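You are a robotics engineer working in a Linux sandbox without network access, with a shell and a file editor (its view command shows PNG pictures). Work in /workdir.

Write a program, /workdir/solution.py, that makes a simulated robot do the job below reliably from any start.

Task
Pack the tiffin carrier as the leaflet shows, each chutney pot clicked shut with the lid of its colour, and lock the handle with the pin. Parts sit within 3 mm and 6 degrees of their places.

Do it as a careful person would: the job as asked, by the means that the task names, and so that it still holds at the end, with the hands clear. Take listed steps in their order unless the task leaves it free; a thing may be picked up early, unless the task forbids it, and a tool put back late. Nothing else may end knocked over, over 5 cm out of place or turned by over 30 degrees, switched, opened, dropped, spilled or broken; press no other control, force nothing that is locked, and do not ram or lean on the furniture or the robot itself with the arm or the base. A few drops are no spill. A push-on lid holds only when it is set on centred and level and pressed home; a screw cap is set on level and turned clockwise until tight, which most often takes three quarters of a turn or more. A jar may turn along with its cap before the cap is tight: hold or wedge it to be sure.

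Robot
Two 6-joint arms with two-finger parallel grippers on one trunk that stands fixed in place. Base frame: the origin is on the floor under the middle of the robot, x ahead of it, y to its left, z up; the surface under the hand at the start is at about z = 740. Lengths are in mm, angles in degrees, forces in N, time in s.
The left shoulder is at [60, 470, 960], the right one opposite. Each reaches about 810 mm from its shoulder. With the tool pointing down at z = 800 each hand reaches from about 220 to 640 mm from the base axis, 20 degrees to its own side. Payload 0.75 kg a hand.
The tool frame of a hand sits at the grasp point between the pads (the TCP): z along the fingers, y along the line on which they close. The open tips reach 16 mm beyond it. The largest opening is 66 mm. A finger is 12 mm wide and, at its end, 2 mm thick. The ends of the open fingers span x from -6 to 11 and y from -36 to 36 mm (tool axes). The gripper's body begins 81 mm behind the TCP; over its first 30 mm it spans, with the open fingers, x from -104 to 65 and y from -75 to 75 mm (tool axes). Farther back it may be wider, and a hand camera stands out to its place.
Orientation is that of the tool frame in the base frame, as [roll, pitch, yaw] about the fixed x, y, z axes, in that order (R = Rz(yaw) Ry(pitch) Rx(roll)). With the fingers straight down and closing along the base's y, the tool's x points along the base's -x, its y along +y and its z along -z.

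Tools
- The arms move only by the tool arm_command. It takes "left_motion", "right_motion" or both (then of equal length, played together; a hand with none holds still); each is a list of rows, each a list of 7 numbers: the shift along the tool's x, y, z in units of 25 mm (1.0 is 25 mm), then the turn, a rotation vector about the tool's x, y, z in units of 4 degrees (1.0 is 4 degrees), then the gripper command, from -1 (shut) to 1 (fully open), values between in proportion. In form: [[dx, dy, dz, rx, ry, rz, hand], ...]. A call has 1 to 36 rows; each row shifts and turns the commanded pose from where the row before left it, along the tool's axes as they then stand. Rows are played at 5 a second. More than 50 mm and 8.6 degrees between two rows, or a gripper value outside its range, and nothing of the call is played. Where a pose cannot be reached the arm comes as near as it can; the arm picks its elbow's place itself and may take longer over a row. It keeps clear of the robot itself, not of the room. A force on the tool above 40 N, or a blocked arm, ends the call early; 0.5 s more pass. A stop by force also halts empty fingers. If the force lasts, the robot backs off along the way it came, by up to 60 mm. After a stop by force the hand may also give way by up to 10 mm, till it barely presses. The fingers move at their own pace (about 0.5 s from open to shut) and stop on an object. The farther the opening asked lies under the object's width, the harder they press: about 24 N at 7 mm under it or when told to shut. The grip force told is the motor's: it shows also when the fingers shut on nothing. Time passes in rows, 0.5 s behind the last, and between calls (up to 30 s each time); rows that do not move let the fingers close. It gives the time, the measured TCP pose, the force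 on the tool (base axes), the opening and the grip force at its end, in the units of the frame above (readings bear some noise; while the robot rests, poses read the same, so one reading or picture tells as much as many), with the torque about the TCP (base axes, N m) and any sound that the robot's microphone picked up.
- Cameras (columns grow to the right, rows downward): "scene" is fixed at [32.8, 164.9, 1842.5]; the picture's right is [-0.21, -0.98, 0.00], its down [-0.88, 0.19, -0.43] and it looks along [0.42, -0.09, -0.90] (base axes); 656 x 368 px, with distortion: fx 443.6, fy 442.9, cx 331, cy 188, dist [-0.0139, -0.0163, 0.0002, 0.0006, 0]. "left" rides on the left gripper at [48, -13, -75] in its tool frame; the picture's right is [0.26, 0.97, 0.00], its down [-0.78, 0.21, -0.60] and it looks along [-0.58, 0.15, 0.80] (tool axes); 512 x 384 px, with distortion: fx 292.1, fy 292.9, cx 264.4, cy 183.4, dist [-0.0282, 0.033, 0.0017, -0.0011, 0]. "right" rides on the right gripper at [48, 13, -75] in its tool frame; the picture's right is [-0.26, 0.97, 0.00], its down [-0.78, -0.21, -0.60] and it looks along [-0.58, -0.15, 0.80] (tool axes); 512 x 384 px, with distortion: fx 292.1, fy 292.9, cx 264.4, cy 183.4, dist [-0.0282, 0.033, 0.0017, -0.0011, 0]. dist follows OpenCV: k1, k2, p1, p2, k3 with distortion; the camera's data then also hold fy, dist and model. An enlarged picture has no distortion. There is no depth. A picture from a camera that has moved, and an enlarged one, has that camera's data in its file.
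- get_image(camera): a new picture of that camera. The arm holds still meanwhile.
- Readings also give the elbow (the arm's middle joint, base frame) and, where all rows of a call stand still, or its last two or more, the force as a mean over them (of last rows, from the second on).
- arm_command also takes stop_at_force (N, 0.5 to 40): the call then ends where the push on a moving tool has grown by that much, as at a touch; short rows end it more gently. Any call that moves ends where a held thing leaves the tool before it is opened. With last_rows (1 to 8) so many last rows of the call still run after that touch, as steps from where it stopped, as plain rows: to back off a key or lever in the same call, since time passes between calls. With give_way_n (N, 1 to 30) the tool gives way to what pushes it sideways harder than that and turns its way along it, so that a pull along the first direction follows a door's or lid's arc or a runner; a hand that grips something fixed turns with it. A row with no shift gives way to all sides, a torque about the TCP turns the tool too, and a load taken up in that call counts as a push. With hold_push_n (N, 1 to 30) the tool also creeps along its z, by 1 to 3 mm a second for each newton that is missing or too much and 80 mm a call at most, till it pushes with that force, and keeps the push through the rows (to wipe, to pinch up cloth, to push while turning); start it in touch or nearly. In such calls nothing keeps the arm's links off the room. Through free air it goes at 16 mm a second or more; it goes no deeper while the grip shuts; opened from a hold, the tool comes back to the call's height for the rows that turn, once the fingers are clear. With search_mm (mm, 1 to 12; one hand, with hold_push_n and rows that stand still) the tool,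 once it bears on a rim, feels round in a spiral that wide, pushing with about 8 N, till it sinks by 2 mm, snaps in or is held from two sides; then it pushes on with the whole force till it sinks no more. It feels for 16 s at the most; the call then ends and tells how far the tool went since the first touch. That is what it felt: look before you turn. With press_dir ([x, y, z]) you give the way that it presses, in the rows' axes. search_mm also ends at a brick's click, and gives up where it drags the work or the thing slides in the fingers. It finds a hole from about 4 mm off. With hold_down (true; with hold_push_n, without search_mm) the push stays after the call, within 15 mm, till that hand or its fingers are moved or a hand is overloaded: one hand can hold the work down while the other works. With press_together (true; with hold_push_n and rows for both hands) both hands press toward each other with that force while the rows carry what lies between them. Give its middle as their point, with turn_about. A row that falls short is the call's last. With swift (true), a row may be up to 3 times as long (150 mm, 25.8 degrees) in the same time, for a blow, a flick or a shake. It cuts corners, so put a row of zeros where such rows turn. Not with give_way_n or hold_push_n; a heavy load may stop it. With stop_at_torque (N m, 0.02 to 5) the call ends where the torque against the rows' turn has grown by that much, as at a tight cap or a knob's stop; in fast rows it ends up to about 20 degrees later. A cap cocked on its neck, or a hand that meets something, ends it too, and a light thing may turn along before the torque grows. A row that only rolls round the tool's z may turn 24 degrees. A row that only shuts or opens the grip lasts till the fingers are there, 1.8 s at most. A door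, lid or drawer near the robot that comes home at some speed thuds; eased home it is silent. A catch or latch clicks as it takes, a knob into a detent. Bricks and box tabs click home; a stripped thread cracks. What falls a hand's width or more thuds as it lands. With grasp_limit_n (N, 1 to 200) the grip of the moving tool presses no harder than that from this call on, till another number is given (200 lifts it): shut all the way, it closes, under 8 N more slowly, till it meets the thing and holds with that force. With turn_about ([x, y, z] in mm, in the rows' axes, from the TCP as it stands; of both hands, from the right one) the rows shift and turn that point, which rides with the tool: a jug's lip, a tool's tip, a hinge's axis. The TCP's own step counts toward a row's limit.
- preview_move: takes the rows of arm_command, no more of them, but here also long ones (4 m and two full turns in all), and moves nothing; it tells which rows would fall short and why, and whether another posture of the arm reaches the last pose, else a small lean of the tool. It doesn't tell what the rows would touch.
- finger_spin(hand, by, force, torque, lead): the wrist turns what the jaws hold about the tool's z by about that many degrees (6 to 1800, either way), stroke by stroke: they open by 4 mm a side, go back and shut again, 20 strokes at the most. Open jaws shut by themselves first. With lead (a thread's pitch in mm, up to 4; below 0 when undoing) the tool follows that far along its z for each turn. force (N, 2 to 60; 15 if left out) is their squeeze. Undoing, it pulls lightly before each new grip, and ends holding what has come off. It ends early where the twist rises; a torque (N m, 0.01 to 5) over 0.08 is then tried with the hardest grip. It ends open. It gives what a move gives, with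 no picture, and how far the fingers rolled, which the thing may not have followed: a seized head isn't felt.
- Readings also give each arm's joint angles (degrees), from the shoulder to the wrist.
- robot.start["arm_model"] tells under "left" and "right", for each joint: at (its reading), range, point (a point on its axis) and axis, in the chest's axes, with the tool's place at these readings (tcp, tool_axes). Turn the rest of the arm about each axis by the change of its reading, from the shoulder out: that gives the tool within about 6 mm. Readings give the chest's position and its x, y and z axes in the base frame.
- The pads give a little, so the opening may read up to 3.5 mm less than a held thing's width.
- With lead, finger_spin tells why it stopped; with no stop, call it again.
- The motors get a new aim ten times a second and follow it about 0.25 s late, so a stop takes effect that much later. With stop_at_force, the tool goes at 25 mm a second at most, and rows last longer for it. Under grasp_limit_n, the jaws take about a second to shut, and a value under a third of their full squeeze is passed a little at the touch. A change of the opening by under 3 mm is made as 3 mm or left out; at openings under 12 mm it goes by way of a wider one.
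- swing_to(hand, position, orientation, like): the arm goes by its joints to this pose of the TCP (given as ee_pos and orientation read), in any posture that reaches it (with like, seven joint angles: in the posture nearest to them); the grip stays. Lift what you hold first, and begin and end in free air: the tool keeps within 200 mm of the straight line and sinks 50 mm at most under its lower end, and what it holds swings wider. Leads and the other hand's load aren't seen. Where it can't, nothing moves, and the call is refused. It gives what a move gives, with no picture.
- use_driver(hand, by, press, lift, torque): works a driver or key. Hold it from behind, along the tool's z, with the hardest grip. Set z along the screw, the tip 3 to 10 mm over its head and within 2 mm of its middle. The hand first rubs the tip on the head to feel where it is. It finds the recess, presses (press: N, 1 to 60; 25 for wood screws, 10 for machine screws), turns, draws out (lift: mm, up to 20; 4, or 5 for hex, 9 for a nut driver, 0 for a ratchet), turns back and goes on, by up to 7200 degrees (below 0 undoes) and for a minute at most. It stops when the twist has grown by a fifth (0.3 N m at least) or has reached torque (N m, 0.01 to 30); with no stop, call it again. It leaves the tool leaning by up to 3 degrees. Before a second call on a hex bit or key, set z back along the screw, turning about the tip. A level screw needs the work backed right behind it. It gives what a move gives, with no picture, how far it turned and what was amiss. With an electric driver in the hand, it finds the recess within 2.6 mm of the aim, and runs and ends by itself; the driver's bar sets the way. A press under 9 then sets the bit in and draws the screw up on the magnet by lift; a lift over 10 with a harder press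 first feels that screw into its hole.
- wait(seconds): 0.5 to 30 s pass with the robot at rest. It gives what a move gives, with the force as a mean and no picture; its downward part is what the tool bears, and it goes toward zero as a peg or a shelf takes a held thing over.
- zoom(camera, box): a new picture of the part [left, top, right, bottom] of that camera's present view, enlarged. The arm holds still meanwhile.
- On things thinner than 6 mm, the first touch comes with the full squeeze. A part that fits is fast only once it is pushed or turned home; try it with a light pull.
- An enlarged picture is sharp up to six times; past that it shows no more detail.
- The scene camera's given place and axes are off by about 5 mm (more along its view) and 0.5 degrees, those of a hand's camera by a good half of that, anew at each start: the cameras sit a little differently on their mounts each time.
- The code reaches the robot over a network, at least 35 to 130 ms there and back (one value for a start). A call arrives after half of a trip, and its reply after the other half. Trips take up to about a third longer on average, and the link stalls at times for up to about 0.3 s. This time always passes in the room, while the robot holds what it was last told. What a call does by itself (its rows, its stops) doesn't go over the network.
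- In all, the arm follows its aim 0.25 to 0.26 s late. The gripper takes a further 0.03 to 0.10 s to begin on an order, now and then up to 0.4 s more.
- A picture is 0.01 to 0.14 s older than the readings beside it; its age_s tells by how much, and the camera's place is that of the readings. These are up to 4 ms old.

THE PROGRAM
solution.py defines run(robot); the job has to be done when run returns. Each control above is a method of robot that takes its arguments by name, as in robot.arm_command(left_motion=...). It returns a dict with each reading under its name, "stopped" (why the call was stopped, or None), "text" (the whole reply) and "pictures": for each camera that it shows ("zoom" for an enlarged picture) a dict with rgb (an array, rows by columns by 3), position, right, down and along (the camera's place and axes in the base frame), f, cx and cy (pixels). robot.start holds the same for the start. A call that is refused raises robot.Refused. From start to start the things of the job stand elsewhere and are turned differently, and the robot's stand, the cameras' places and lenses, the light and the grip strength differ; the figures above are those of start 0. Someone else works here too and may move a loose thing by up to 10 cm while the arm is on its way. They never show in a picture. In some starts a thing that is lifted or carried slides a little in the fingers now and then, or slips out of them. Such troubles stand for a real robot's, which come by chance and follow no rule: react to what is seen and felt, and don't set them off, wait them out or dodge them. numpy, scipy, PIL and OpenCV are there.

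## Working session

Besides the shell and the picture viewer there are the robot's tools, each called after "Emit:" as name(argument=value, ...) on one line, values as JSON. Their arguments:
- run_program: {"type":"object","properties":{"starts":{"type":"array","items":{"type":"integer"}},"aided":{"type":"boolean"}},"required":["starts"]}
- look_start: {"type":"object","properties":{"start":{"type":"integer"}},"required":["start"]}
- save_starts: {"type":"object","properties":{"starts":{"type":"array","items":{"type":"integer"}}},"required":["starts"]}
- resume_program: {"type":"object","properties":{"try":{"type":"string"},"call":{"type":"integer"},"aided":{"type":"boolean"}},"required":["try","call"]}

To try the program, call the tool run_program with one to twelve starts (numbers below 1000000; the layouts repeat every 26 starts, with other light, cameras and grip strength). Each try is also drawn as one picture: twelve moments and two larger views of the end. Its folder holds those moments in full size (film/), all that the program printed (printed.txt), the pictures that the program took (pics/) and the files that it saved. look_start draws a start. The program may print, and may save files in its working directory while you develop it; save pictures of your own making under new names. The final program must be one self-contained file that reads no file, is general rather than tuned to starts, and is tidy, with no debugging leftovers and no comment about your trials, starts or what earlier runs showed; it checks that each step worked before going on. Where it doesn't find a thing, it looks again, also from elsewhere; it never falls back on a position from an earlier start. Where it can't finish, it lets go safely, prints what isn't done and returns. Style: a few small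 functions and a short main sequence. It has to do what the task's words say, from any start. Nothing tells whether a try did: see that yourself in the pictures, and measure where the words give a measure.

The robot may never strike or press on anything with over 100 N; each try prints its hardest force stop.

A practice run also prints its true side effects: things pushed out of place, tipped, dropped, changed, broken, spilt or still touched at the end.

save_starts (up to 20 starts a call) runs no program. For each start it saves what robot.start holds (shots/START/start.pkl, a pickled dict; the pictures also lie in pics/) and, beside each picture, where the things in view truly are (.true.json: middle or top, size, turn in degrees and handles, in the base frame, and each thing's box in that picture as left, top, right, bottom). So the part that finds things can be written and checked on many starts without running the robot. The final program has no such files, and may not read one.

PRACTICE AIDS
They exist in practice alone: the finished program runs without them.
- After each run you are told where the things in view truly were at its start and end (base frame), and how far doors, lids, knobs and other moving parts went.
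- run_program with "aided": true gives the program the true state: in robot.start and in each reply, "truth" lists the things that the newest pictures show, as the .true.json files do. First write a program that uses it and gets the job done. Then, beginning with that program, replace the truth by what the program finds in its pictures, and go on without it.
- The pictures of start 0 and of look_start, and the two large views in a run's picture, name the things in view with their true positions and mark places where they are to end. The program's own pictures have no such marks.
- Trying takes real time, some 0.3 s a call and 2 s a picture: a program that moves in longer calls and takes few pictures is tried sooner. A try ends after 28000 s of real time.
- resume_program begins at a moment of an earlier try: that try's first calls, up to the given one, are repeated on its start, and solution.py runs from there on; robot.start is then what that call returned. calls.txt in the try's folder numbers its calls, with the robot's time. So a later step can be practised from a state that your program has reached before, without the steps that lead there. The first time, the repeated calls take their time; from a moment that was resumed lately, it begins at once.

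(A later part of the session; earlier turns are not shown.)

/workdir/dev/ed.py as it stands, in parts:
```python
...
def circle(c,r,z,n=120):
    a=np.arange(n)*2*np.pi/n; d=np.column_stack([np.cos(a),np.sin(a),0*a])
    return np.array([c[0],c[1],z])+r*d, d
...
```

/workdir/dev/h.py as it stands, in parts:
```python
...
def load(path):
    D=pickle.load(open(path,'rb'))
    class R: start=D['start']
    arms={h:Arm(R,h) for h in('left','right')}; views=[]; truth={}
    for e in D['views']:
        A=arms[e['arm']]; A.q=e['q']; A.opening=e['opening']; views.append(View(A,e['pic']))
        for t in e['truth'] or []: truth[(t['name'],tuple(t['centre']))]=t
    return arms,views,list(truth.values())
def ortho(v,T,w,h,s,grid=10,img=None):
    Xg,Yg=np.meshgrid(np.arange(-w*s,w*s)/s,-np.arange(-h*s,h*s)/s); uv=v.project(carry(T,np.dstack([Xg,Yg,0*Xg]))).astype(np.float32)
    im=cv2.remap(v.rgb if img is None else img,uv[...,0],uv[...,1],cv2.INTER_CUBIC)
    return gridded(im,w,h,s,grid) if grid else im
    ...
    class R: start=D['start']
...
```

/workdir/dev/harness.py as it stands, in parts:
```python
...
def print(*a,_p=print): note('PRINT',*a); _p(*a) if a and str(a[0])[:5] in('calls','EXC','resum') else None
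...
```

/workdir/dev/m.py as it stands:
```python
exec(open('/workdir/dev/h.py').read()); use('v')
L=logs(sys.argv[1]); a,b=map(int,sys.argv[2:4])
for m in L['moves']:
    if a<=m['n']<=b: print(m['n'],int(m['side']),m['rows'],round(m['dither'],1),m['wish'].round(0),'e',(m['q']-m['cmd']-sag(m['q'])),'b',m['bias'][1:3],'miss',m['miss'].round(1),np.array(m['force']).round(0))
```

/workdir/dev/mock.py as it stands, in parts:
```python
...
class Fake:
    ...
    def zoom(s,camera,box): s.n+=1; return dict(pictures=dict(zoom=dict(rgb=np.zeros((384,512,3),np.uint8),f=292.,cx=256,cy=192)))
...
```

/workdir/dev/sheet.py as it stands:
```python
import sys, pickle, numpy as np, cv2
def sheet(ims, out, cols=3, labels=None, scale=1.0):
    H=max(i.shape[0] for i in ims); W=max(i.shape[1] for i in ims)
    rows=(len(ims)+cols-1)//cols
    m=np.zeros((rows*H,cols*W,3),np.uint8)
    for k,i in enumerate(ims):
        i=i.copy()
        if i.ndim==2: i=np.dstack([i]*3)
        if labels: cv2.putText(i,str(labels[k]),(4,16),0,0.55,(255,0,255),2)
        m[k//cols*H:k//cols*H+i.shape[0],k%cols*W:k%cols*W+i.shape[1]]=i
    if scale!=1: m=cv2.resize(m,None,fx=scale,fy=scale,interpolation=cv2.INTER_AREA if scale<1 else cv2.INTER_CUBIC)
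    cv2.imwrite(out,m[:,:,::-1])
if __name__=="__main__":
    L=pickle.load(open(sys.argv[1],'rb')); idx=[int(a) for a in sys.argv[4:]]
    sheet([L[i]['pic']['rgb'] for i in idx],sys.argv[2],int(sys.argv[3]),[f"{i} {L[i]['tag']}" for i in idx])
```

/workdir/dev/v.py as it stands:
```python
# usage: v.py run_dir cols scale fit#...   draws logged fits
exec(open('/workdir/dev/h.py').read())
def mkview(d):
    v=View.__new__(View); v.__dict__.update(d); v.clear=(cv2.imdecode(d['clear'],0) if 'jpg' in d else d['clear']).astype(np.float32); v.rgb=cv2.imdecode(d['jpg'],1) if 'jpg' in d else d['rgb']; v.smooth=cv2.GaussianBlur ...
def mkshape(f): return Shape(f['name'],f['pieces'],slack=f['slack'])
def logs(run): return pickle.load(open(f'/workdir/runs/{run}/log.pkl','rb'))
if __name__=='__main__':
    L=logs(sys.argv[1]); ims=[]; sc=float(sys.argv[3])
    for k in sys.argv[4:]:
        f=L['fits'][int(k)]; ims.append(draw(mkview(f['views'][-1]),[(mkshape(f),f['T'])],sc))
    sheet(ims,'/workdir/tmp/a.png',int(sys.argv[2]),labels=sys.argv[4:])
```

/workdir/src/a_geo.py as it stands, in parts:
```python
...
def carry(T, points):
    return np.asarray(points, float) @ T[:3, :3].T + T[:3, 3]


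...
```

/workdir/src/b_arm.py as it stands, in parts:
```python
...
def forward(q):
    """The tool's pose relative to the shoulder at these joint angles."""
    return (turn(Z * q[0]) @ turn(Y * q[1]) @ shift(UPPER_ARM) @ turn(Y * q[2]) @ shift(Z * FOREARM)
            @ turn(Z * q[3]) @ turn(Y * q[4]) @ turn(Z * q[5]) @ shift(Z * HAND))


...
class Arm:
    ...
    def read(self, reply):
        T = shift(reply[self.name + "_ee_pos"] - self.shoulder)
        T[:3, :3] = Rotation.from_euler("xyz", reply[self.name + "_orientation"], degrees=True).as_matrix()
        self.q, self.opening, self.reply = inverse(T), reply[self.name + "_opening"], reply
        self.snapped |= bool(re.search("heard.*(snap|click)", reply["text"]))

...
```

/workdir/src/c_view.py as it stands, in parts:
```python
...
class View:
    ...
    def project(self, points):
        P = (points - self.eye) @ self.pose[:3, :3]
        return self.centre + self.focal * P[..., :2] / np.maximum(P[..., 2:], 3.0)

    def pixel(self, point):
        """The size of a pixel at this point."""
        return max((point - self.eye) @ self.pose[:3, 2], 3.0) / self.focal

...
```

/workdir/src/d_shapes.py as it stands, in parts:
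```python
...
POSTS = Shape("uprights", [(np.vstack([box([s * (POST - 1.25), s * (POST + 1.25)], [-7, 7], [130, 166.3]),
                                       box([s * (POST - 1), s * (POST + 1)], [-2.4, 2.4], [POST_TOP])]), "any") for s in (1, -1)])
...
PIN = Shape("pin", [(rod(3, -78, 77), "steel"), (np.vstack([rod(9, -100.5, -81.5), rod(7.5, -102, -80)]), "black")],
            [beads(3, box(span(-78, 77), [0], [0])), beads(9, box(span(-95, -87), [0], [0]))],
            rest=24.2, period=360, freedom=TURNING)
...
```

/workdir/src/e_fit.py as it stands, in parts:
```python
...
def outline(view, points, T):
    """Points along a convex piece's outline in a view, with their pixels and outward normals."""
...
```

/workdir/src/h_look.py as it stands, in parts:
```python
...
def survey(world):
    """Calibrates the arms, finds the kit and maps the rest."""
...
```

```bash
cd /workdir; cut -c1-260 runs/024_start3/notes.txt; python3 dev/m.py 024_start3 0 3000
```

```text
[1202] PRINT resumed holding pin 0.40
[1206]   fit#0 pin hand 0.75 [ 0.2  0.  -0.2] [ 0.2 -0.3 -0.1]
[1208] snap far [('tiffin c', [480.0, 175.0, 827.0], -91.0, 0)] [480.8  -2.  898.3] [1.1 0.3 1. ]
[1212] snap start0 [('tiffin c', [480.0, 175.0, 827.0], -91.0, 0)] [481.2  14.1 899.5] [ 0.4  0.2 -0.3]
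[1215] snap in0 [('tiffin c', [480.0, 176.0, 828.0], -91.0, 1)] [492.6  19.3 896.3] [-9.4 12.7  1.7]
[1220] snap start3.5 [('tiffin c', [480.0, 175.0, 827.0], -91.0, 0)] [477.7  14.5 899.3] [ 0.2 -0.2 -0.1]
[1223] snap in3.5 [('tiffin c', [480.0, 175.0, 827.0], -91.0, 0)] [476.9  32.2 898.6] [0.8 0.1 0.5]
[1230] snap start0 [('tiffin c', [480.0, 175.0, 827.0], -91.0, 0)] [481.8  13.7 900.1] [-0.4  0.6 -0.7]
[1233] snap in0 [('tiffin c', [480.0, 176.0, 828.0], -90.0, 1)] [491.5  19.7 898.8] [-8.5 12.3 -0.5]
[1236] snap 60 [('tiffin c', [475.0, 196.0, 838.0], -93.0, 12)] [497.5  59.5 901.8] [-13.7  14.5  -2.8]
[1240] snap 135 [('tiffin c', [470.0, 247.0, 836.0], -99.0, 10)] [492.8 137.  895.3] [-10.7  12.1   2.3]
1203 -1 20 0.0 [ 50.  26.  98. -69.  28.   9.] e [ 0.04  0.1   0.31 -0.02  0.   -0.07] b [-0.06 -0.18] miss [0.7 0.5 1.3] [-0.  1. -1.]
1205 -1 20 1.4 [ 50.  26.  98. -69.  28.   9.] e [ 0.14  0.09  0.33 -0.3   0.11  0.53] b [-0.06 -0.18] miss [1.1 0.3 1. ] [ 2.  4. -2.]
1209 -1 21 1.4 [ 51.  28.  95. -66.  29.   7.] e [ 0.09 -0.14 -0.    0.54  0.24 -0.4 ] b [-0.06 -0.18] miss [ 0.3 -0.3 -2.5] [ 1.  1. -1.]
1210 -1 20 1.4 [ 51.  28.  95. -66.  29.   7.] e [ 0.11 -0.09  0.04  0.62  0.33 -0.53] b [ 0.04 -0.09] miss [ 0.4  0.2 -0.3] [-0. -2. -2.]
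1213 -1 24 1.4 [ 53.  30.  91. -63.  31.   5.] e [-1.31 -0.08  0.43  0.03  0.51 -0.72] b [ 0.04 -0.09] miss [-9.4 12.7  1.7] [-0. -4. -0.]
1216 -1 21 1.4 [ 52.  28.  96. -66.  29.   8.] e [-0.01  0.09  0.41  0.44 -0.04 -0.34] b [ 0.04 -0.09] miss [1.  1.5 3.6] [-3. -4. -2.]
1217 -1 20 1.4 [ 52.  28.  96. -66.  29.   8.] e [-0.07  0.12  0.03  0.19 -0.   -0.14] b [-0.03 -0.25] miss [-1.3 -0.3 -0.6] [ 2.  1. -2.]
1218 -1 20 1.4 [ 52.  28.  96. -66.  29.   8.] e [ 0.06  0.09  0.19 -0.1   0.11  0.07] b [-0.07 -0.16] miss [ 0.2 -0.2 -0.1] [ 2.  4. -1.]
1221 -1 24 1.4 [ 53.  30.  91. -64.  31.   6.] e [ 0.08  0.05  0.35 -0.12  0.05  0.01] b [-0.07 -0.16] miss [0.8 0.1 0.5] [ 1.  2. -1.]
1224 -1 21 1.4 [ 51.  28.  95. -66.  29.   7.] e [ 0.04  0.31  0.09 -0.16  0.17  0.15] b [-0.07 -0.16] miss [-0.3 -0.1  1.5] [ 2.  1. -2.]
1225 -1 20 1.4 [ 51.  28.  95. -66.  29.   7.] e [-0.05  0.33  0.05  0.21 -0.11 -0.4 ] b [-0.19 -0.13] miss [-0.2 -0.4  1.1] [ 3.  4. -2.]
1226 -1 20 1.4 [ 51.  28.  95. -66.  29.   7.] e [-0.23  0.06  0.39 -0.22 -0.29 -0.07] b [-0.25 -0.1 ] miss [-0.7  1.5 -0.4] [ 0.  1. -2.]
1227 -1 20 1.4 [ 51.  28.  95. -66.  29.   7.] e [-0.   -0.03  0.37 -0.28 -0.1  -0.09] b [-0.19 -0.2 ] miss [ 0.7 -0.2 -1.4] [-1. -1.  0.]
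1228 -1 20 1.4 [ 51.  28.  95. -66.  29.   7.] e [-0.18 -0.    0.25  0.36 -0.17 -0.67] b [-0.12 -0.24] miss [-0.4  0.6 -0.7] [-1. -2. -1.]
1231 -1 24 1.4 [ 53.  30.  91. -63.  31.   5.] e [-1.34 -0.24  0.75 -0.24  0.29 -0.6 ] b [-0.12 -0.24] miss [-8.5 12.3 -0.5] [-2. -7. -1.]
1234 -1 30 1.4 [ 56.  36.  80. -57.  35.  -1.] e [-1.78 -0.29  0.47 -0.15  0.3  -0.34] b [-0.12 -0.24] miss [-13.7  14.5  -2.8] [ 0. -5.  0.]
1238 -1 38 1.4 [ 60.  50.  55. -46.  46. -12.] e [-1.38 -0.1   0.78  0.41  0.25 -1.53] b [-0.12 -0.24] miss [-10.7  12.1   2.3] [-1. -6. -3.]
```

```bash
cd /workdir && cat > dev/t41.py <<'E'
exec(open('/workdir/dev/v.py').read().split('\nif __name__')[0])
L=logs(sys.argv[1]); ims=[]; lb=[]
for s in L['snaps']:
    v=mkview(s['views'][1]); im=v.rgb.copy()
    for sh,T in ((POSTS,s['C']),(PIN,s['P'])):
        for p,_ in sh.pieces:
            for a in outline(v,p,T)[1]: cv2.circle(im,tuple(np.round(a).astype(int)),1,(255,0,0) if sh is POSTS else (0,255,255),-1)
    ims.append(im); lb.append(s['tag'])
print(ims[0].shape)
sheet(ims,'/workdir/tmp/a.png',3,labels=lb)
E
python3 dev/t41.py 024_start3
```

```text
(384, 512, 3)
```

View /workdir/tmp/a.png

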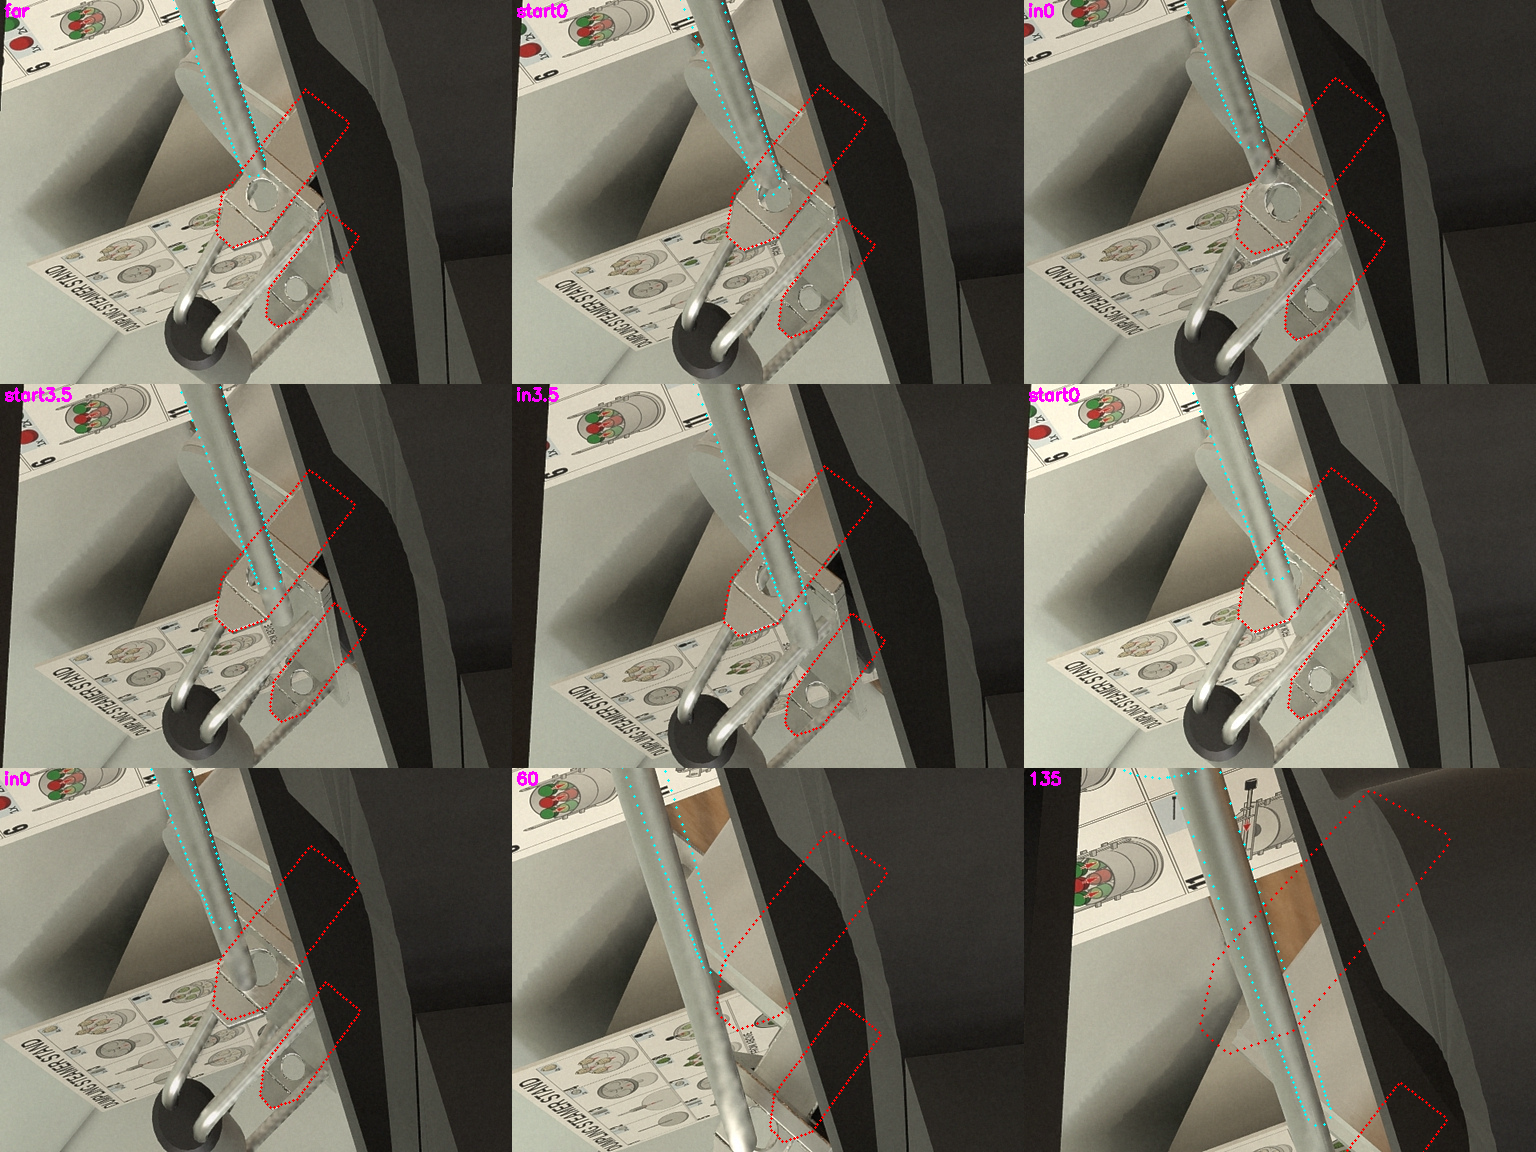

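```bash
cd /workdir && python3 - <<'E'
import json,glob
seen=set()
for f in glob.glob('shots/*/pics/*.true.json')+glob.glob('shots/*/*.true.json'):
    d=json.load(open(f)); d=d if isinstance(d,list) else d.get('things',d)
    for t in d:
        if t['name'] in('tiffin pin','carrying handle','tiffin carrier','laddoo','cheela roll') and t['name'] not in seen: seen.add(t['name']); print(t)
E
cat > dev/t42.py <<'E'
exec(open('/workdir/dev/v.py').read().split('\nif __name__')[0])
L=logs('024_start3'); ims=[]
for k in (0,1,2,3,5,6):
    s=L['snaps'][k]; v=mkview(s['views'][1]); u=v.project(carry(s['P'],[[77,0,0]]))[0].astype(int); S=4
    im=cv2.resize(v.rgb,None,fx=S,fy=S,interpolation=cv2.INTER_CUBIC)
    for a in outline(v,PIN.pieces[0][0],s['P'])[1]: cv2.circle(im,tuple(np.round((a+.5)*S).astype(int)),1,(0,255,255),-1)
    ims.append(im[S*u[1]-150:S*u[1]+300,S*u[0]-200:S*u[0]+250]); print(v.pixel(carry(s['P'],[77,0,0])))
ims=[cv2.convertScaleAbs(i,None,1.8,-170) for i in ims]
sheet(ims,'/workdir/tmp/a.png',3)
E
python3 dev/t42.py
```

```text
{'name': 'tiffin carrier', 'centre': [481.0, 177.0, 827.0], 'size': [144.0, 144.0, 174.0], 'yaw': -88.0, 'tilt': 0, 'foot_top_z': [740.0, 914.0], 'box': [304, 131, 329, 187]}
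{'name': 'cheela roll', 'centre': [552.0, -40.0, 753.0], 'size': [69.0, 26.0, 25.0], 'yaw': -109.0, 'tilt': 0, 'foot_top_z': [740.0, 765.0], 'box': [369, 189, 382, 208]}
{'name': 'laddoo', 'centre': [332.0, -280.0, 756.0], 'size': [34.0, 34.0, 33.0], 'yaw': 40.0, 'tilt': 0, 'foot_top_z': [740.0, 773.0], 'box': [367, 274, 377, 286]}
{'name': 'carrying handle', 'centre': [339.0, 157.0, 786.0], 'size': [156.0, 28.0, 53.0], 'yaw': -92.0, 'tilt': 0, 'foot_top_z': [760.0, 813.0], 'box': [281, 176, 311, 207]}
0.24224896333038062
0.2422489633303807
0.24237928878945666
0.24224896333038076
0.24224896333038048
0.2423792887894567
```

View /workdir/tmp/a.png

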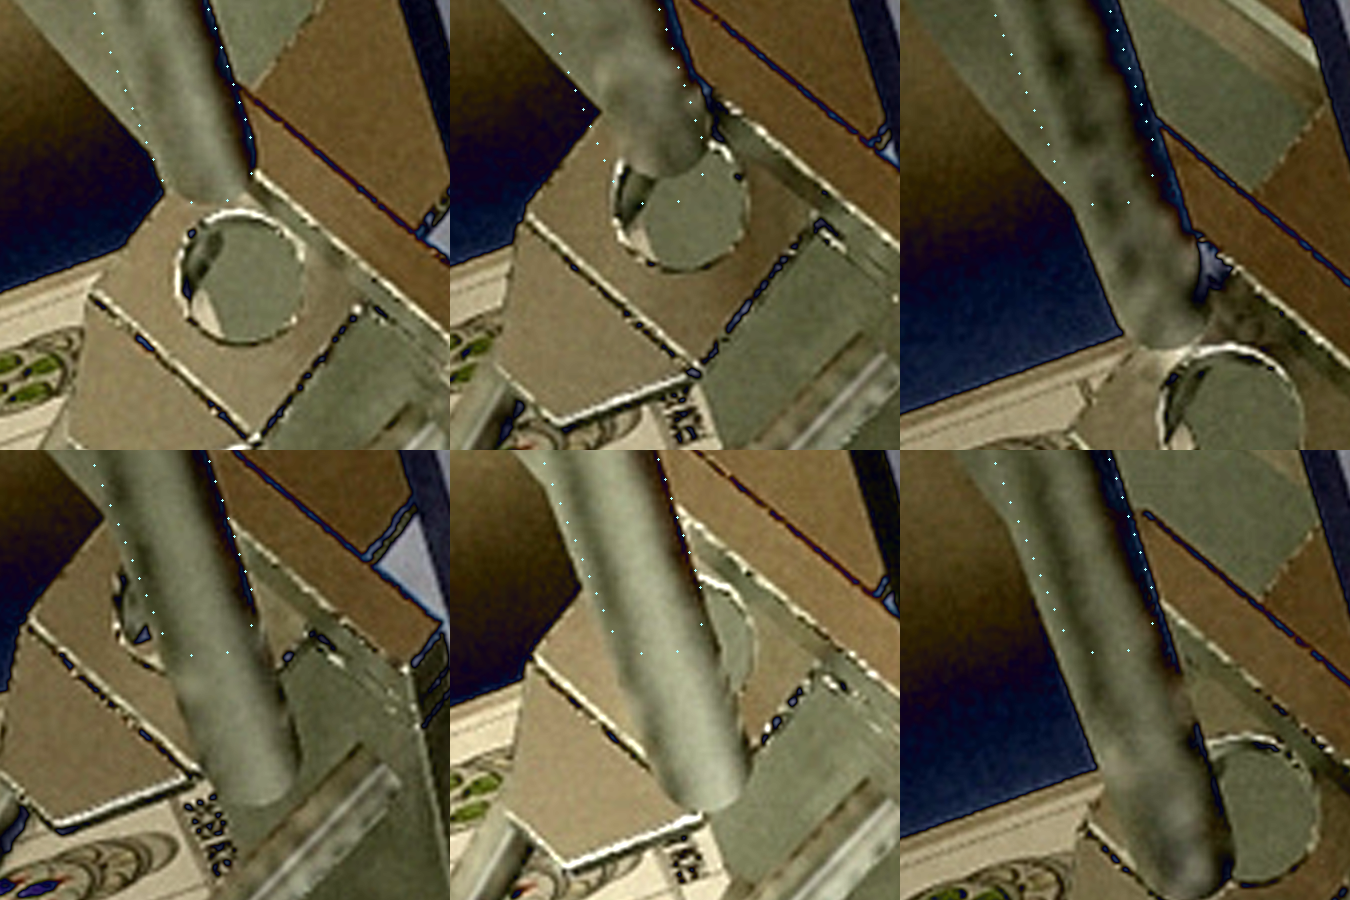

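```bash
cd /workdir && cat > dev/t43.py <<'E'
exec(open('/workdir/dev/v.py').read().split('\nif __name__')[0])
for st,run in [(3,'024_start3')]+[(s,f'023_start{s}') for s in (0,2,3,7,8,9)]:
    L=logs(run); ck=[s for f in sorted(glob.glob(f'/workdir/runs/023_start{st}/ck_*.pkl')) for s in [pickle.load(open(f,'rb'))] if s['tag']=='holding pin'][0]
    k=[a['load'] is not None for a in ck['arms']].index(True); hold=ck['arms'][k]['hold']; C=ck['things'][0][0]; print(run,'lean',np.degrees(np.arcsin(hold[2,0])).round())
    for m in [m for m in L['moves'] if m['n']>ck['call'] and m['load']=='pin'][1:(9 if st==3 else 6)]:
        P=lambda q,x:carry(forward(q)@hold,[x,0,0]); a=(forward(m['wish'])@hold)[:3,0]; R=np.array([a,np.cross(Z,a),Z])
        print('  ',m['n'],m['rows'],'dq',m['q']-m['wish'],'knob',R@(P(m['q'],-91)-P(m['wish'],-91)),'tip',R@(P(m['q'],77)-P(m['wish'],77)))
E
python3 dev/t43.py
```

```text
024_start3 lean 15.0
   1205 20 dq [ 0.16  0.03  0.15 -0.24  0.26  0.55] knob [-0.27  1.06 -0.95] tip [-0.27  0.32 -1.  ]
   1209 21 dq [ 0.11 -0.2  -0.18  0.6   0.39 -0.39] knob [0.17 0.4  2.38] tip [ 0.16 -0.36  2.64]
   1210 20 dq [ 0.08 -0.05 -0.06  0.39  0.28 -0.31] knob [-0.28  0.49  0.28] tip [-0.28  0.06 -0.1 ]
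   1213 24 dq [-1.35 -0.04  0.34 -0.2   0.46 -0.51] knob [-12.73  -9.5   -1.66] tip [-12.8  -13.22  -4.6 ]
   1216 21 dq [-0.05  0.13  0.32  0.21 -0.09 -0.13] knob [-1.41  1.04 -3.63] tip [-1.41  1.07 -4.5 ]
   1217 20 dq [-0.08  0.1  -0.21 -0.15 -0.01  0.13] knob [ 0.27 -1.34  0.62] tip [ 0.27 -1.59  0.98]
   1218 20 dq [ 0.08  0.02  0.02 -0.37  0.11  0.29] knob [0.22 0.16 0.12] tip [ 0.22  0.19 -0.09]
   1221 24 dq [ 0.1  -0.02  0.18 -0.4   0.05  0.24] knob [-0.08  0.75 -0.43] tip [-0.08  1.08 -0.97]
023_start0 lean 15.0
   1132 20 dq [ 0.05  0.05  0.21  0.46  0.12 -0.6 ] knob [-0.14  1.91 -2.34] tip [-0.15  2.69 -3.04]
   1134 21 dq [-0.02  0.11 -0.26 -0.08  0.34 -0.07] knob [-0.35 -0.65  0.01] tip [-0.36 -0.7  -0.68]
   1135 24 dq [-0.05 -0.05 -0.06 -0.23  0.1   0.  ] knob [-0.68 -0.7   0.85] tip [-0.68 -0.63  0.4 ]
   1137 43 dq [-0.07 -0.14 -0.15  0.66  0.3  -0.46] knob [0.07 0.55 1.53] tip [0.07 0.62 2.  ]
   1138 20 dq [ 0.03 -0.08  0.01  0.09  0.31 -0.01] knob [-0.49  0.74  0.24] tip [-0.49  0.45 -0.12]
023_start2 lean 15.0
   1155 20 dq [-0.07  0.05  0.02  0.02  0.35 -0.38] knob [-1.33  0.62 -1.04] tip [-1.33  1.4  -2.12]
   1157 21 dq [-0.01  0.03 -0.21 -0.05  0.15 -0.06] knob [ 0.37 -0.6   0.83] tip [ 0.37 -0.38  0.75]
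   1158 20 dq [ 0.06  0.03 -0.08  0.01  0.23 -0.08] knob [ 0.14  0.62 -0.08] tip [ 0.14  0.97 -0.5 ]
   1159 24 dq [-0.05 -0.19  0.15  0.13  0.19 -0.34] knob [-0.98  0.75  0.55] tip [-0.98  1.34  0.2 ]
   1161 43 dq [-0.04 -0.   -0.12  0.14  0.34 -0.16] knob [-0.55  0.24  0.28] tip [-0.55  0.34 -0.16]
023_start3 lean 15.0
   1205 20 dq [ 0.05  0.04  0.11  0.05 -0.   -0.06] knob [-0.13  0.77 -1.16] tip [-0.14  0.96 -1.56]
   1207 21 dq [ 0.05 -0.27  0.01  0.2   0.23  0.06] knob [-0.42  0.17  2.39] tip [-0.42 -0.64  3.  ]
   1208 20 dq [ 0.08  0.07 -0.13  0.32  0.26 -0.23] knob [ 0.05  0.3  -0.32] tip [ 0.05 -0.13 -0.7 ]
   1209 24 dq [-1.22  0.14  0.13  0.25  0.55 -0.96] knob [-11.43  -8.64  -2.68] tip [-11.49 -11.97  -6.02]
   1210 21 dq [ 0.09  0.12  0.17  0.39  0.04 -0.51] knob [-0.29  1.64 -2.82] tip [-0.3   2.2  -4.09]
   1211 20 dq [-0.11  0.13 -0.4   0.66  0.03 -0.83] knob [ 0.44 -1.25  0.5 ] tip [ 0.44 -1.12  0.27]
   1212 20 dq [ 0.03  0.04 -0.04  0.05  0.16 -0.39] knob [-0.2   0.01 -0.18] tip [-0.21  0.38 -1.21]
   1213 24 dq [ 0.18  0.18  0.03  0.05  0.37 -0.41] knob [-0.22  1.22 -2.14] tip [-0.23  1.63 -4.14]
023_start7 lean 15.0
   954 20 dq [ 0.01  0.21 -0.23 -0.1   0.23 -0.03] knob [ 0.06 -0.53 -0.79] tip [ 0.06 -0.47 -1.47]
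   956 21 dq [ 0.04  0.34 -0.26 -0.41  0.38  0.62] knob [-0.45 -0.47 -2.08] tip [-0.46 -1.53 -2.88]
   957 20 dq [ 0.17  0.23 -0.04 -0.04  0.16  0.01] knob [ 0.76  1.19 -2.28] tip [ 0.76  1.59 -3.08]
   958 20 dq [-0.02  0.08 -0.02 -0.23 -0.14 -0.37] knob [ 0.03 -0.66 -0.23] tip [ 0.02  0.62 -1.08]
   959 24 dq [-0.11 -0.17 -0.09  0.52  0.22 -0.75] knob [-0.5  -0.21  1.56] tip [-0.5   0.29  1.41]
023_start8 lean 15.0
   886 20 dq [-0.06 -0.03  0.2  -0.24 -0.04 -0.46] knob [ 0.15  1.03 -1.61] tip [ 0.14  1.5  -2.72]
   888 21 dq [-0.52  0.3   0.2  -0.39 -0.3  -0.49] knob [-3.67  4.87 -5.68] tip [-3.68  3.55 -6.48]
   889 20 dq [ 0.25  0.   -0.21 -0.28  0.23  0.13] knob [ 2.25 -1.7   0.48] tip [ 2.24 -0.21  0.25]
   890 20 dq [ 0.1  -0.    0.02  0.01  0.13 -0.23] knob [ 1.24 -0.68  0.12] tip [ 1.24  0.18 -0.26]
   891 20 dq [ 0.07 -0.12  0.39 -0.14 -0.15  0.17] knob [ 1.14  0.13 -1.54] tip [ 1.14 -0.1  -0.7 ]
023_start9 lean 15.0
   1155 20 dq [ 0.19  0.08  0.05  0.21  0.13 -0.35] knob [ 0.87  1.76 -1.37] tip [ 0.87  2.69 -2.15]
   1157 21 dq [ 0.03  0.07  0.08 -0.09 -0.06  0.15] knob [ 0.02  0.39 -1.06] tip [ 0.02  0.36 -1.16]
   1158 20 dq [-0.04 -0.02  0.2  -0.38 -0.01  0.22] knob [-1.3  -0.1  -0.75] tip [-1.3  -0.19 -1.38]
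   1159 20 dq [-0.   -0.05 -0.1   0.56  0.17 -0.82] knob [0.26 0.52 0.43] tip [ 0.26  1.43 -0.  ]
   1160 24 dq [-0.01 -0.07 -0.06  0.45 -0.05 -0.25] knob [0.68 0.3  0.74] tip [0.68 0.31 1.5 ]
```

```bash
cd /workdir && ls start0/pics; python3 - <<'E'
import json,glob
for f in sorted(glob.glob('shots/*/pics/*.true.json')):
    d=json.load(open(f)); d=d if isinstance(d,list) else d.get('things',d)
    for t in d:
        if 'pin' in t['name'].split(): print(f,t)
E
cat start0/pics/000_scene.json | head -c 1500; grep -h "SEEN pin\|SEEN handle\|SEEN tiffin" runs/023_start*/notes.txt | cut -c1-160
```

```text
000_left.json
000_left.png
000_right.json
000_right.png
000_scene.json
000_scene.png
{"position": [32.8, 164.9, 1842.5], "right": [-0.2073, -0.9783, 0.0], "down": [-0.8839, 0.1873, -0.4285], "along": [0.4192, -0.0888, -0.9035], "f": 443.6, "cx": 331.0, "cy": 188.0, "fy": 442.9, "dist": [-0.0139, -0.0163, 0.0002, 0.0006, 0], "model": "radial", "age_s": 0.04}[970] SEEN tiffin lid [-0.   0.6 -1.8] [ 0.5 -0.2  0. ] 0.83 misfit 0.53 [([4.0, 1.0, 141.0], '', 0)]
[1109] SEEN handle [-1.8 -0.7 -1.5] [-0.3 -2.3 -0.6] 0.86 misfit 0.73 [([1.0, 0.0, 177.0], -1.0, 0)]
[1147] SEEN pin [-0.2 -1.2  0.1] [ 0.  -0.4  1. ] 0.86 misfit 0.46 []
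[1098] SEEN tiffin lid [0.  0.2 0.2] [ 0.7 -0.2 -0.2] 0.93 misfit 0.17 [([-0.0, -0.0, 141.0], '', 0)]
[1130] SEEN handle [ 0.7  0.7 -0.9] [-0.3 -1.1  0.6] 0.84 misfit 0.37 [([1.0, 1.0, 177.0], 0.0, 0)]
[1172] SEEN pin [ 2.   0.6 -0.1] [-0.  -1.3  0.6] 0.76 misfit 0.79 []
[1112] SEEN tiffin lid [ 0.   0.3 -0.5] [ 0.   0.9 -0.1] 0.94 misfit 0.20 [([2.0, 0.0, 142.0], '', 0)]
[1183] SEEN handle [-1.   0.5 -1. ] [-0.2 -1.6 -0.3] 0.82 misfit 0.44 [([1.0, 0.0, 177.0], 1.0, 0)]
[1240] SEEN pin [ 1.   1.7 -0.1] [0. 0. 0.] 0.26 misfit 0.74 []
[902] SEEN tiffin lid [ 0.  -0.1 -0.3] [0.2 0.2 0. ] 0.93 misfit 0.10 [([-1.0, 0.0, 141.0], '', 0)]
[932] SEEN handle [ 1.8  0.6 -1. ] [-0.1 -1.   0.1] 0.81 misfit 0.72 [([1.0, 1.0, 177.0], 0.0, 0)]
[971] SEEN pin [ 1.1  1.3 -0.1] [-0.  -0.6  1.1] 0.70 misfit 0.65 []
[833] SEEN tiffin lid [ 0.1  0.3 -0.5] [ 0.5 -0.2 -0.2] 0.89 misfit 0.14 [([0.0, 0.0, 141.0], '', 0)]
[863] SEEN handle [-0.1  1.1  0.3] [-0.6 -1.2 -0.2] 0.84 misfit 0.44 [([1.0, 1.0, 177.0], 0.0, 0)]
[906] SEEN pin [-1.9  0.2 -0.7] [ 0.  -0.8  0.6] 0.72 misfit 0.74 []
[1079] SEEN tiffin lid [ 0.  -0.5 -0.4] [0.1 0.4 0.2] 0.82 misfit 0.18 [([2.0, 0.0, 142.0], '', 0)]
[1134] SEEN handle [ 0.2 -0.2 -2.5] [-0.5 -3.4  0.8] 0.91 misfit 0.77 [([-0.0, 1.0, 177.0], 1.0, 0)]
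[1174] SEEN pin [ 0.7 -0.9 -0.3] [-0.  -0.6  0.2] 0.90 misfit 0.44 []
```

View /workdir/runs/023_start7/film.png

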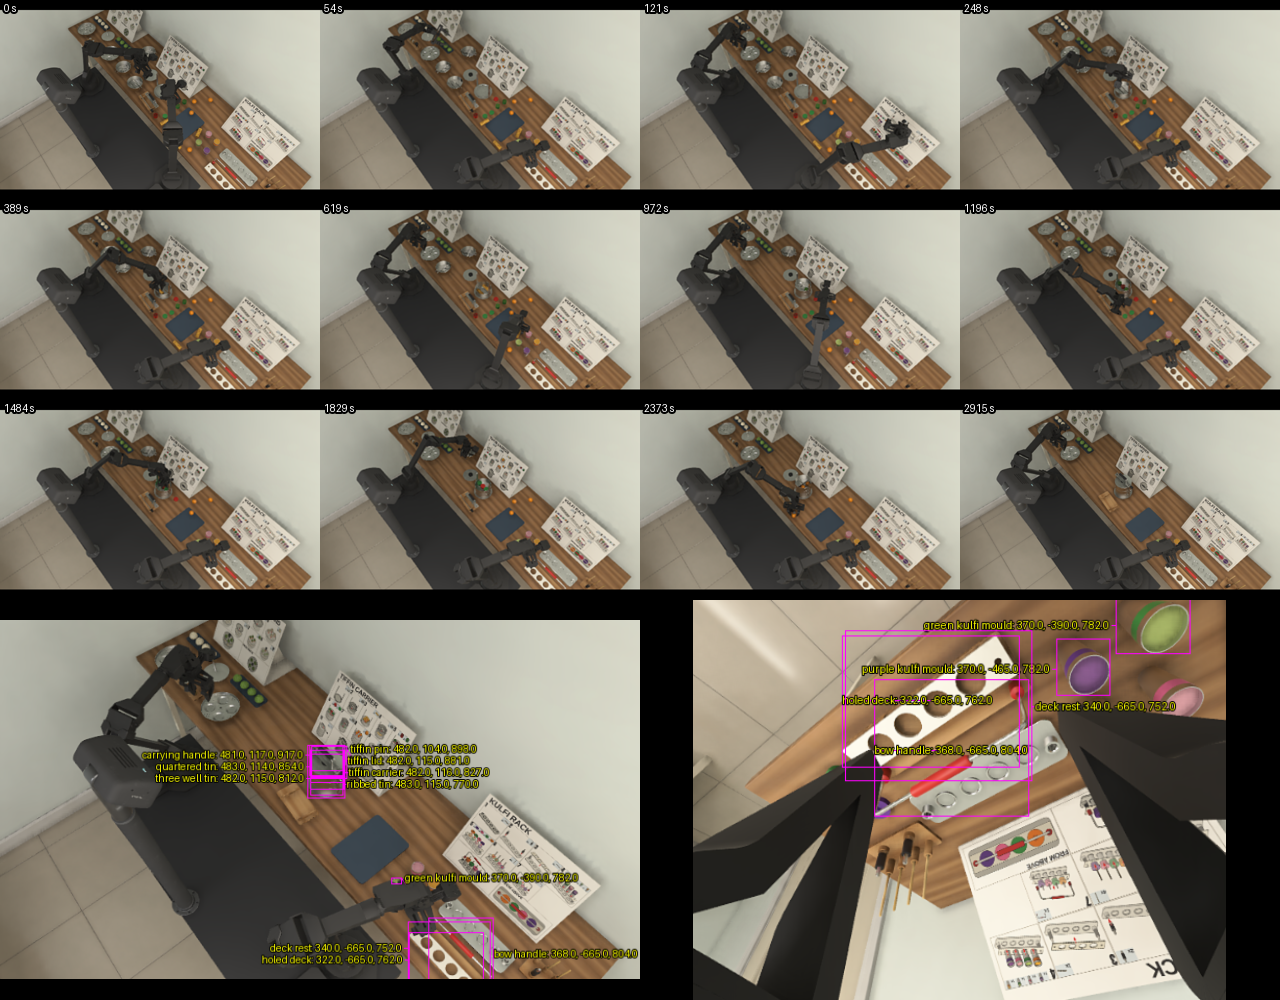

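```bash
cd /workdir && cat > dev/t44.py <<'E'
exec(open('/workdir/dev/h.py').read())
n=0
for f in sorted(glob.glob('runs/012_*/survey.pkl'))[:6]:
    D=pickle.load(open(f,'rb'))
    for t in {t['name']+str(t['centre']):t for e in D['views'] for t in e['truth'] or [] if 'pin' in t['name'].split() or 'rest' in t['name']}.values(): print(f[5:16],t)
E
python3 dev/t44.py | cut -c1-220 | head -14; ls tmp | head -60; ls pics | head
```

```text
a.png
b.png
c.png
m0.png
m1.png
m1.txt
mem.txt
mont.py
o1
o2
p1.txt
t.py
```

```bash
cd /workdir && ls runs | tr '\n' ' '; ls runs/012_start0 | head; grep -rl "tiffin pin" --include=*.json --include=*.txt . 2>/dev/null | head -5; cat > dev/t44.py <<'E'
exec(open('/workdir/dev/h.py').read())
for f in sorted(glob.glob('runs/0[01]*/survey.pkl'))[:30]:
    D=pickle.load(open(f,'rb'))
    for t in {t['name']+str(t['centre']):t for e in D['views'] for t in e.get('truth') or [] if 'tiffin pin' in t['name']}.values(): print(f[5:16],t)
E
python3 dev/t44.py | cut -c1-220 | head -5
```

```text
001_start0 003_start0 004_start0 005_start0 005_start2 005_start7 006_start0 006_start3 007_start0 007_start3 008_start0 008_start3 009_start0 010_start0 011_start0 012_start0 012_start1 012_start10 012_start11 012_start2 012_start4 012_start5 012_start8 013_start1 013_start8 014_start1 015_start1 016_start1 016_start2 016_start5 017_start0 018_start0 018_start5 019_start0 019_start1 019_start2 019_start5 020_start1 021_start1 022_start0 022_start12 022_start2 022_start3 022_start6 022_start7 022_start8 022_start9 023_start0 023_start12 023_start2 023_start3 023_start6 023_start7 023_start8 023_start9 024_start3 cal.pkl
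cal2.pkl
calls.txt
film
film.png
pics
printed.txt
solution.py
survey.pkl
world.pkl
./runs/021_start1/notes.txt
```

```bash
cd /workdir && cat > dev/t45.py <<'E'
exec(open('/workdir/dev/v.py').read().split('\nif __name__')[0])
ims=[];lb=[]
for st in (0,2,7,8,9):
    L=logs(f'023_start{st}'); f=[f for f in L['fits'] if f['name']=='pin'][-1]; v=mkview(f['views'][0])
    ims.append(ortho(v,f['T'],115,22,6)); lb.append(str(st))
sheet(ims,'/workdir/tmp/a.png',1,labels=lb)
E
python3 dev/t45.py; ls runs/00[1-9]*/pics | head -40
```

```text
runs/001_start0/pics:
000_left.json
000_left.png
000_right.json
000_right.png
000_scene.json
000_scene.png
001_zoom.json
001_zoom.png
002_zoom.json
002_zoom.png
003_zoom.json
003_zoom.png
004_zoom.json
004_zoom.png
005_zoom.json
005_zoom.png
006_zoom.json
006_zoom.png
007_zoom.json
007_zoom.png

runs/003_start0/pics:
000_left.json
000_left.png
000_right.json
000_right.png
000_scene.json
000_scene.png
034_left.json
034_left.png
035_zoom.json
035_zoom.png
036_zoom.json
036_zoom.png
037_zoom.json
037_zoom.png

runs/004_start0/pics:
000_left.json
```

View /workdir/tmp/a.png

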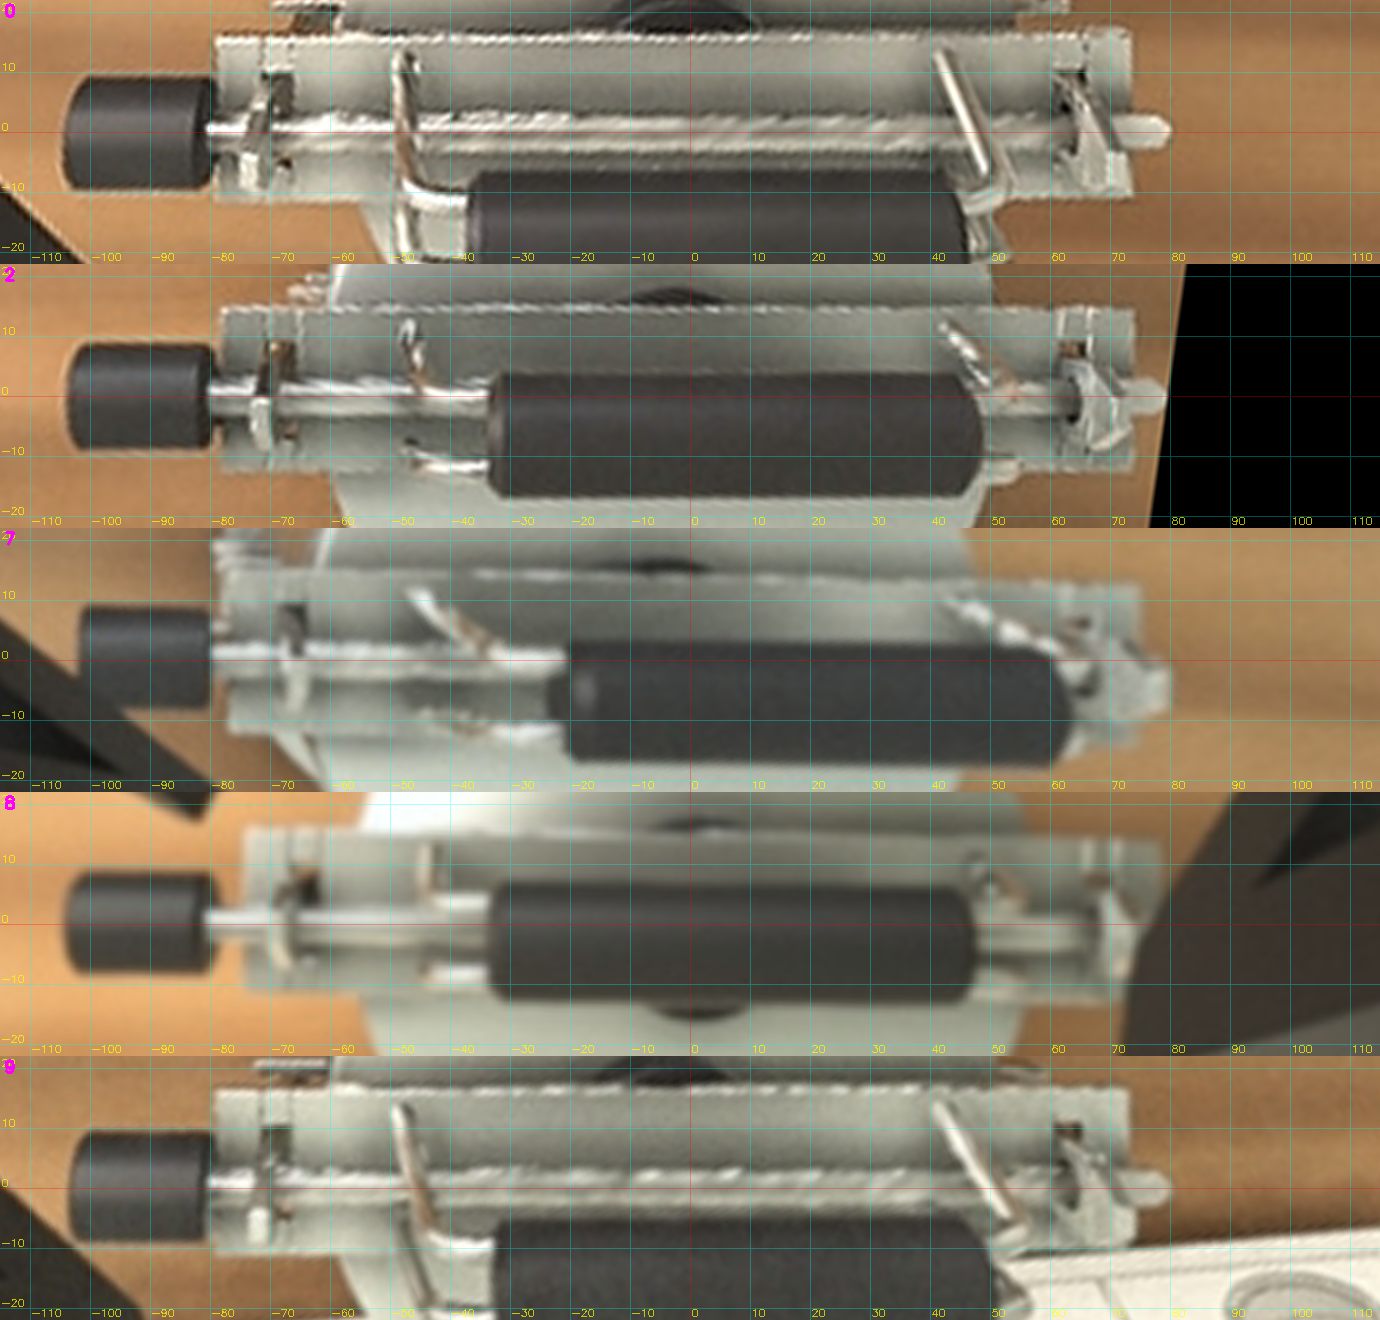

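```bash
cd /workdir && python3 - <<'E'
import sys,glob,cv2; sys.path.insert(0,'dev')
from sheet import sheet
fs=sorted(glob.glob('runs/00[34]_start0/pics/*zoom.png')); print(len(fs))
sheet([cv2.resize(cv2.imread(f)[...,::-1],None,fx=.5,fy=.5) for f in fs[:24]],'tmp/a.png',6,labels=[f[5:8]+f[-13:-9] for f in fs[:24]])
E
```

```text
33
```

View /workdir/tmp/a.png

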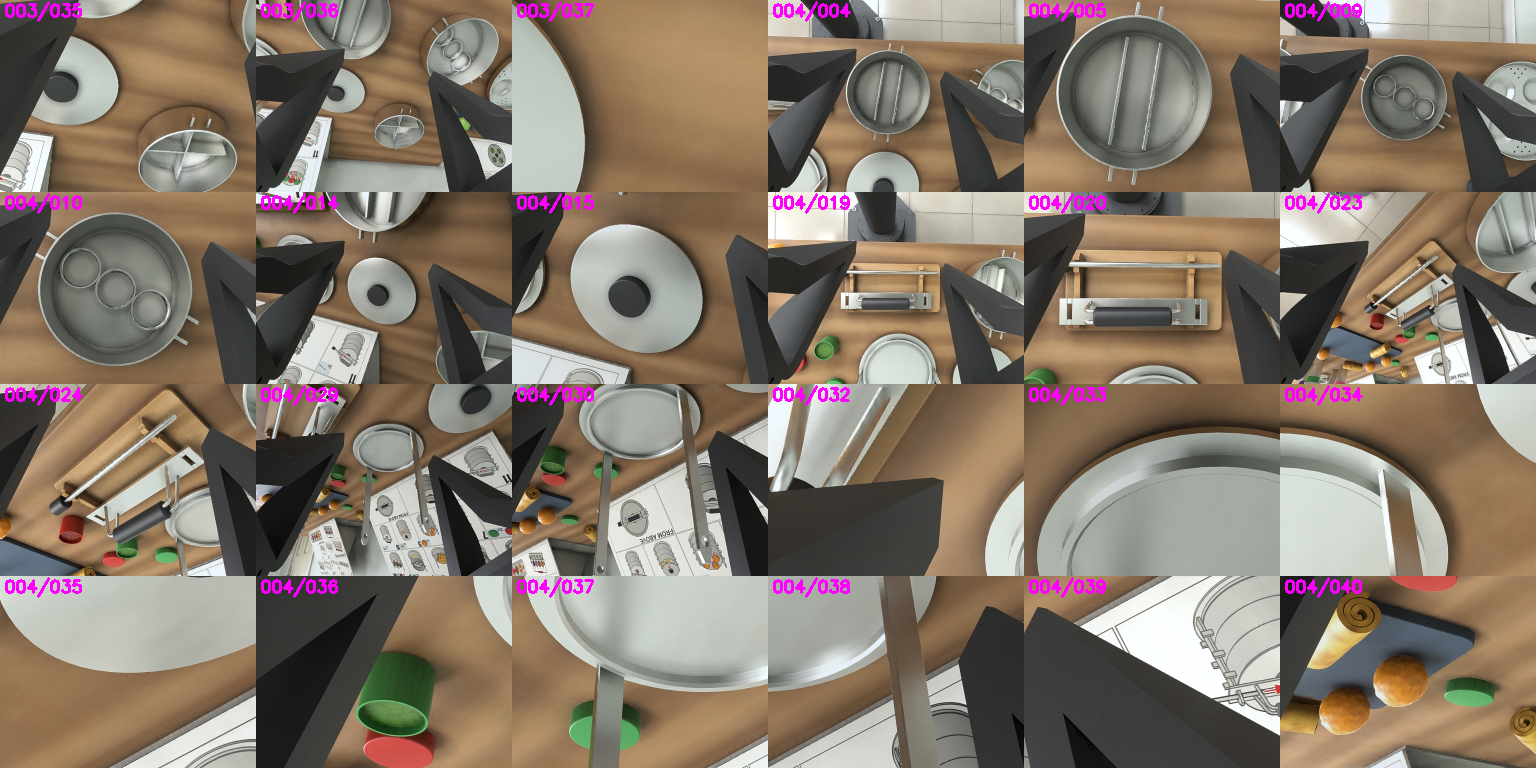

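```bash
cd /workdir && python3 - <<'E'
import sys,glob,cv2; sys.path.insert(0,'dev')
from sheet import sheet
a=cv2.imread('runs/004_start0/pics/020_zoom.png')[...,::-1][120:180,330:410]; b=cv2.imread('runs/004_start0/pics/024_zoom.png')[...,::-1][35:95,290:370]
sheet([cv2.resize(x,None,fx=8,fy=8,interpolation=cv2.INTER_CUBIC) for x in (a,b)],'tmp/a.png',2)
E
```

```text
(no output)
```

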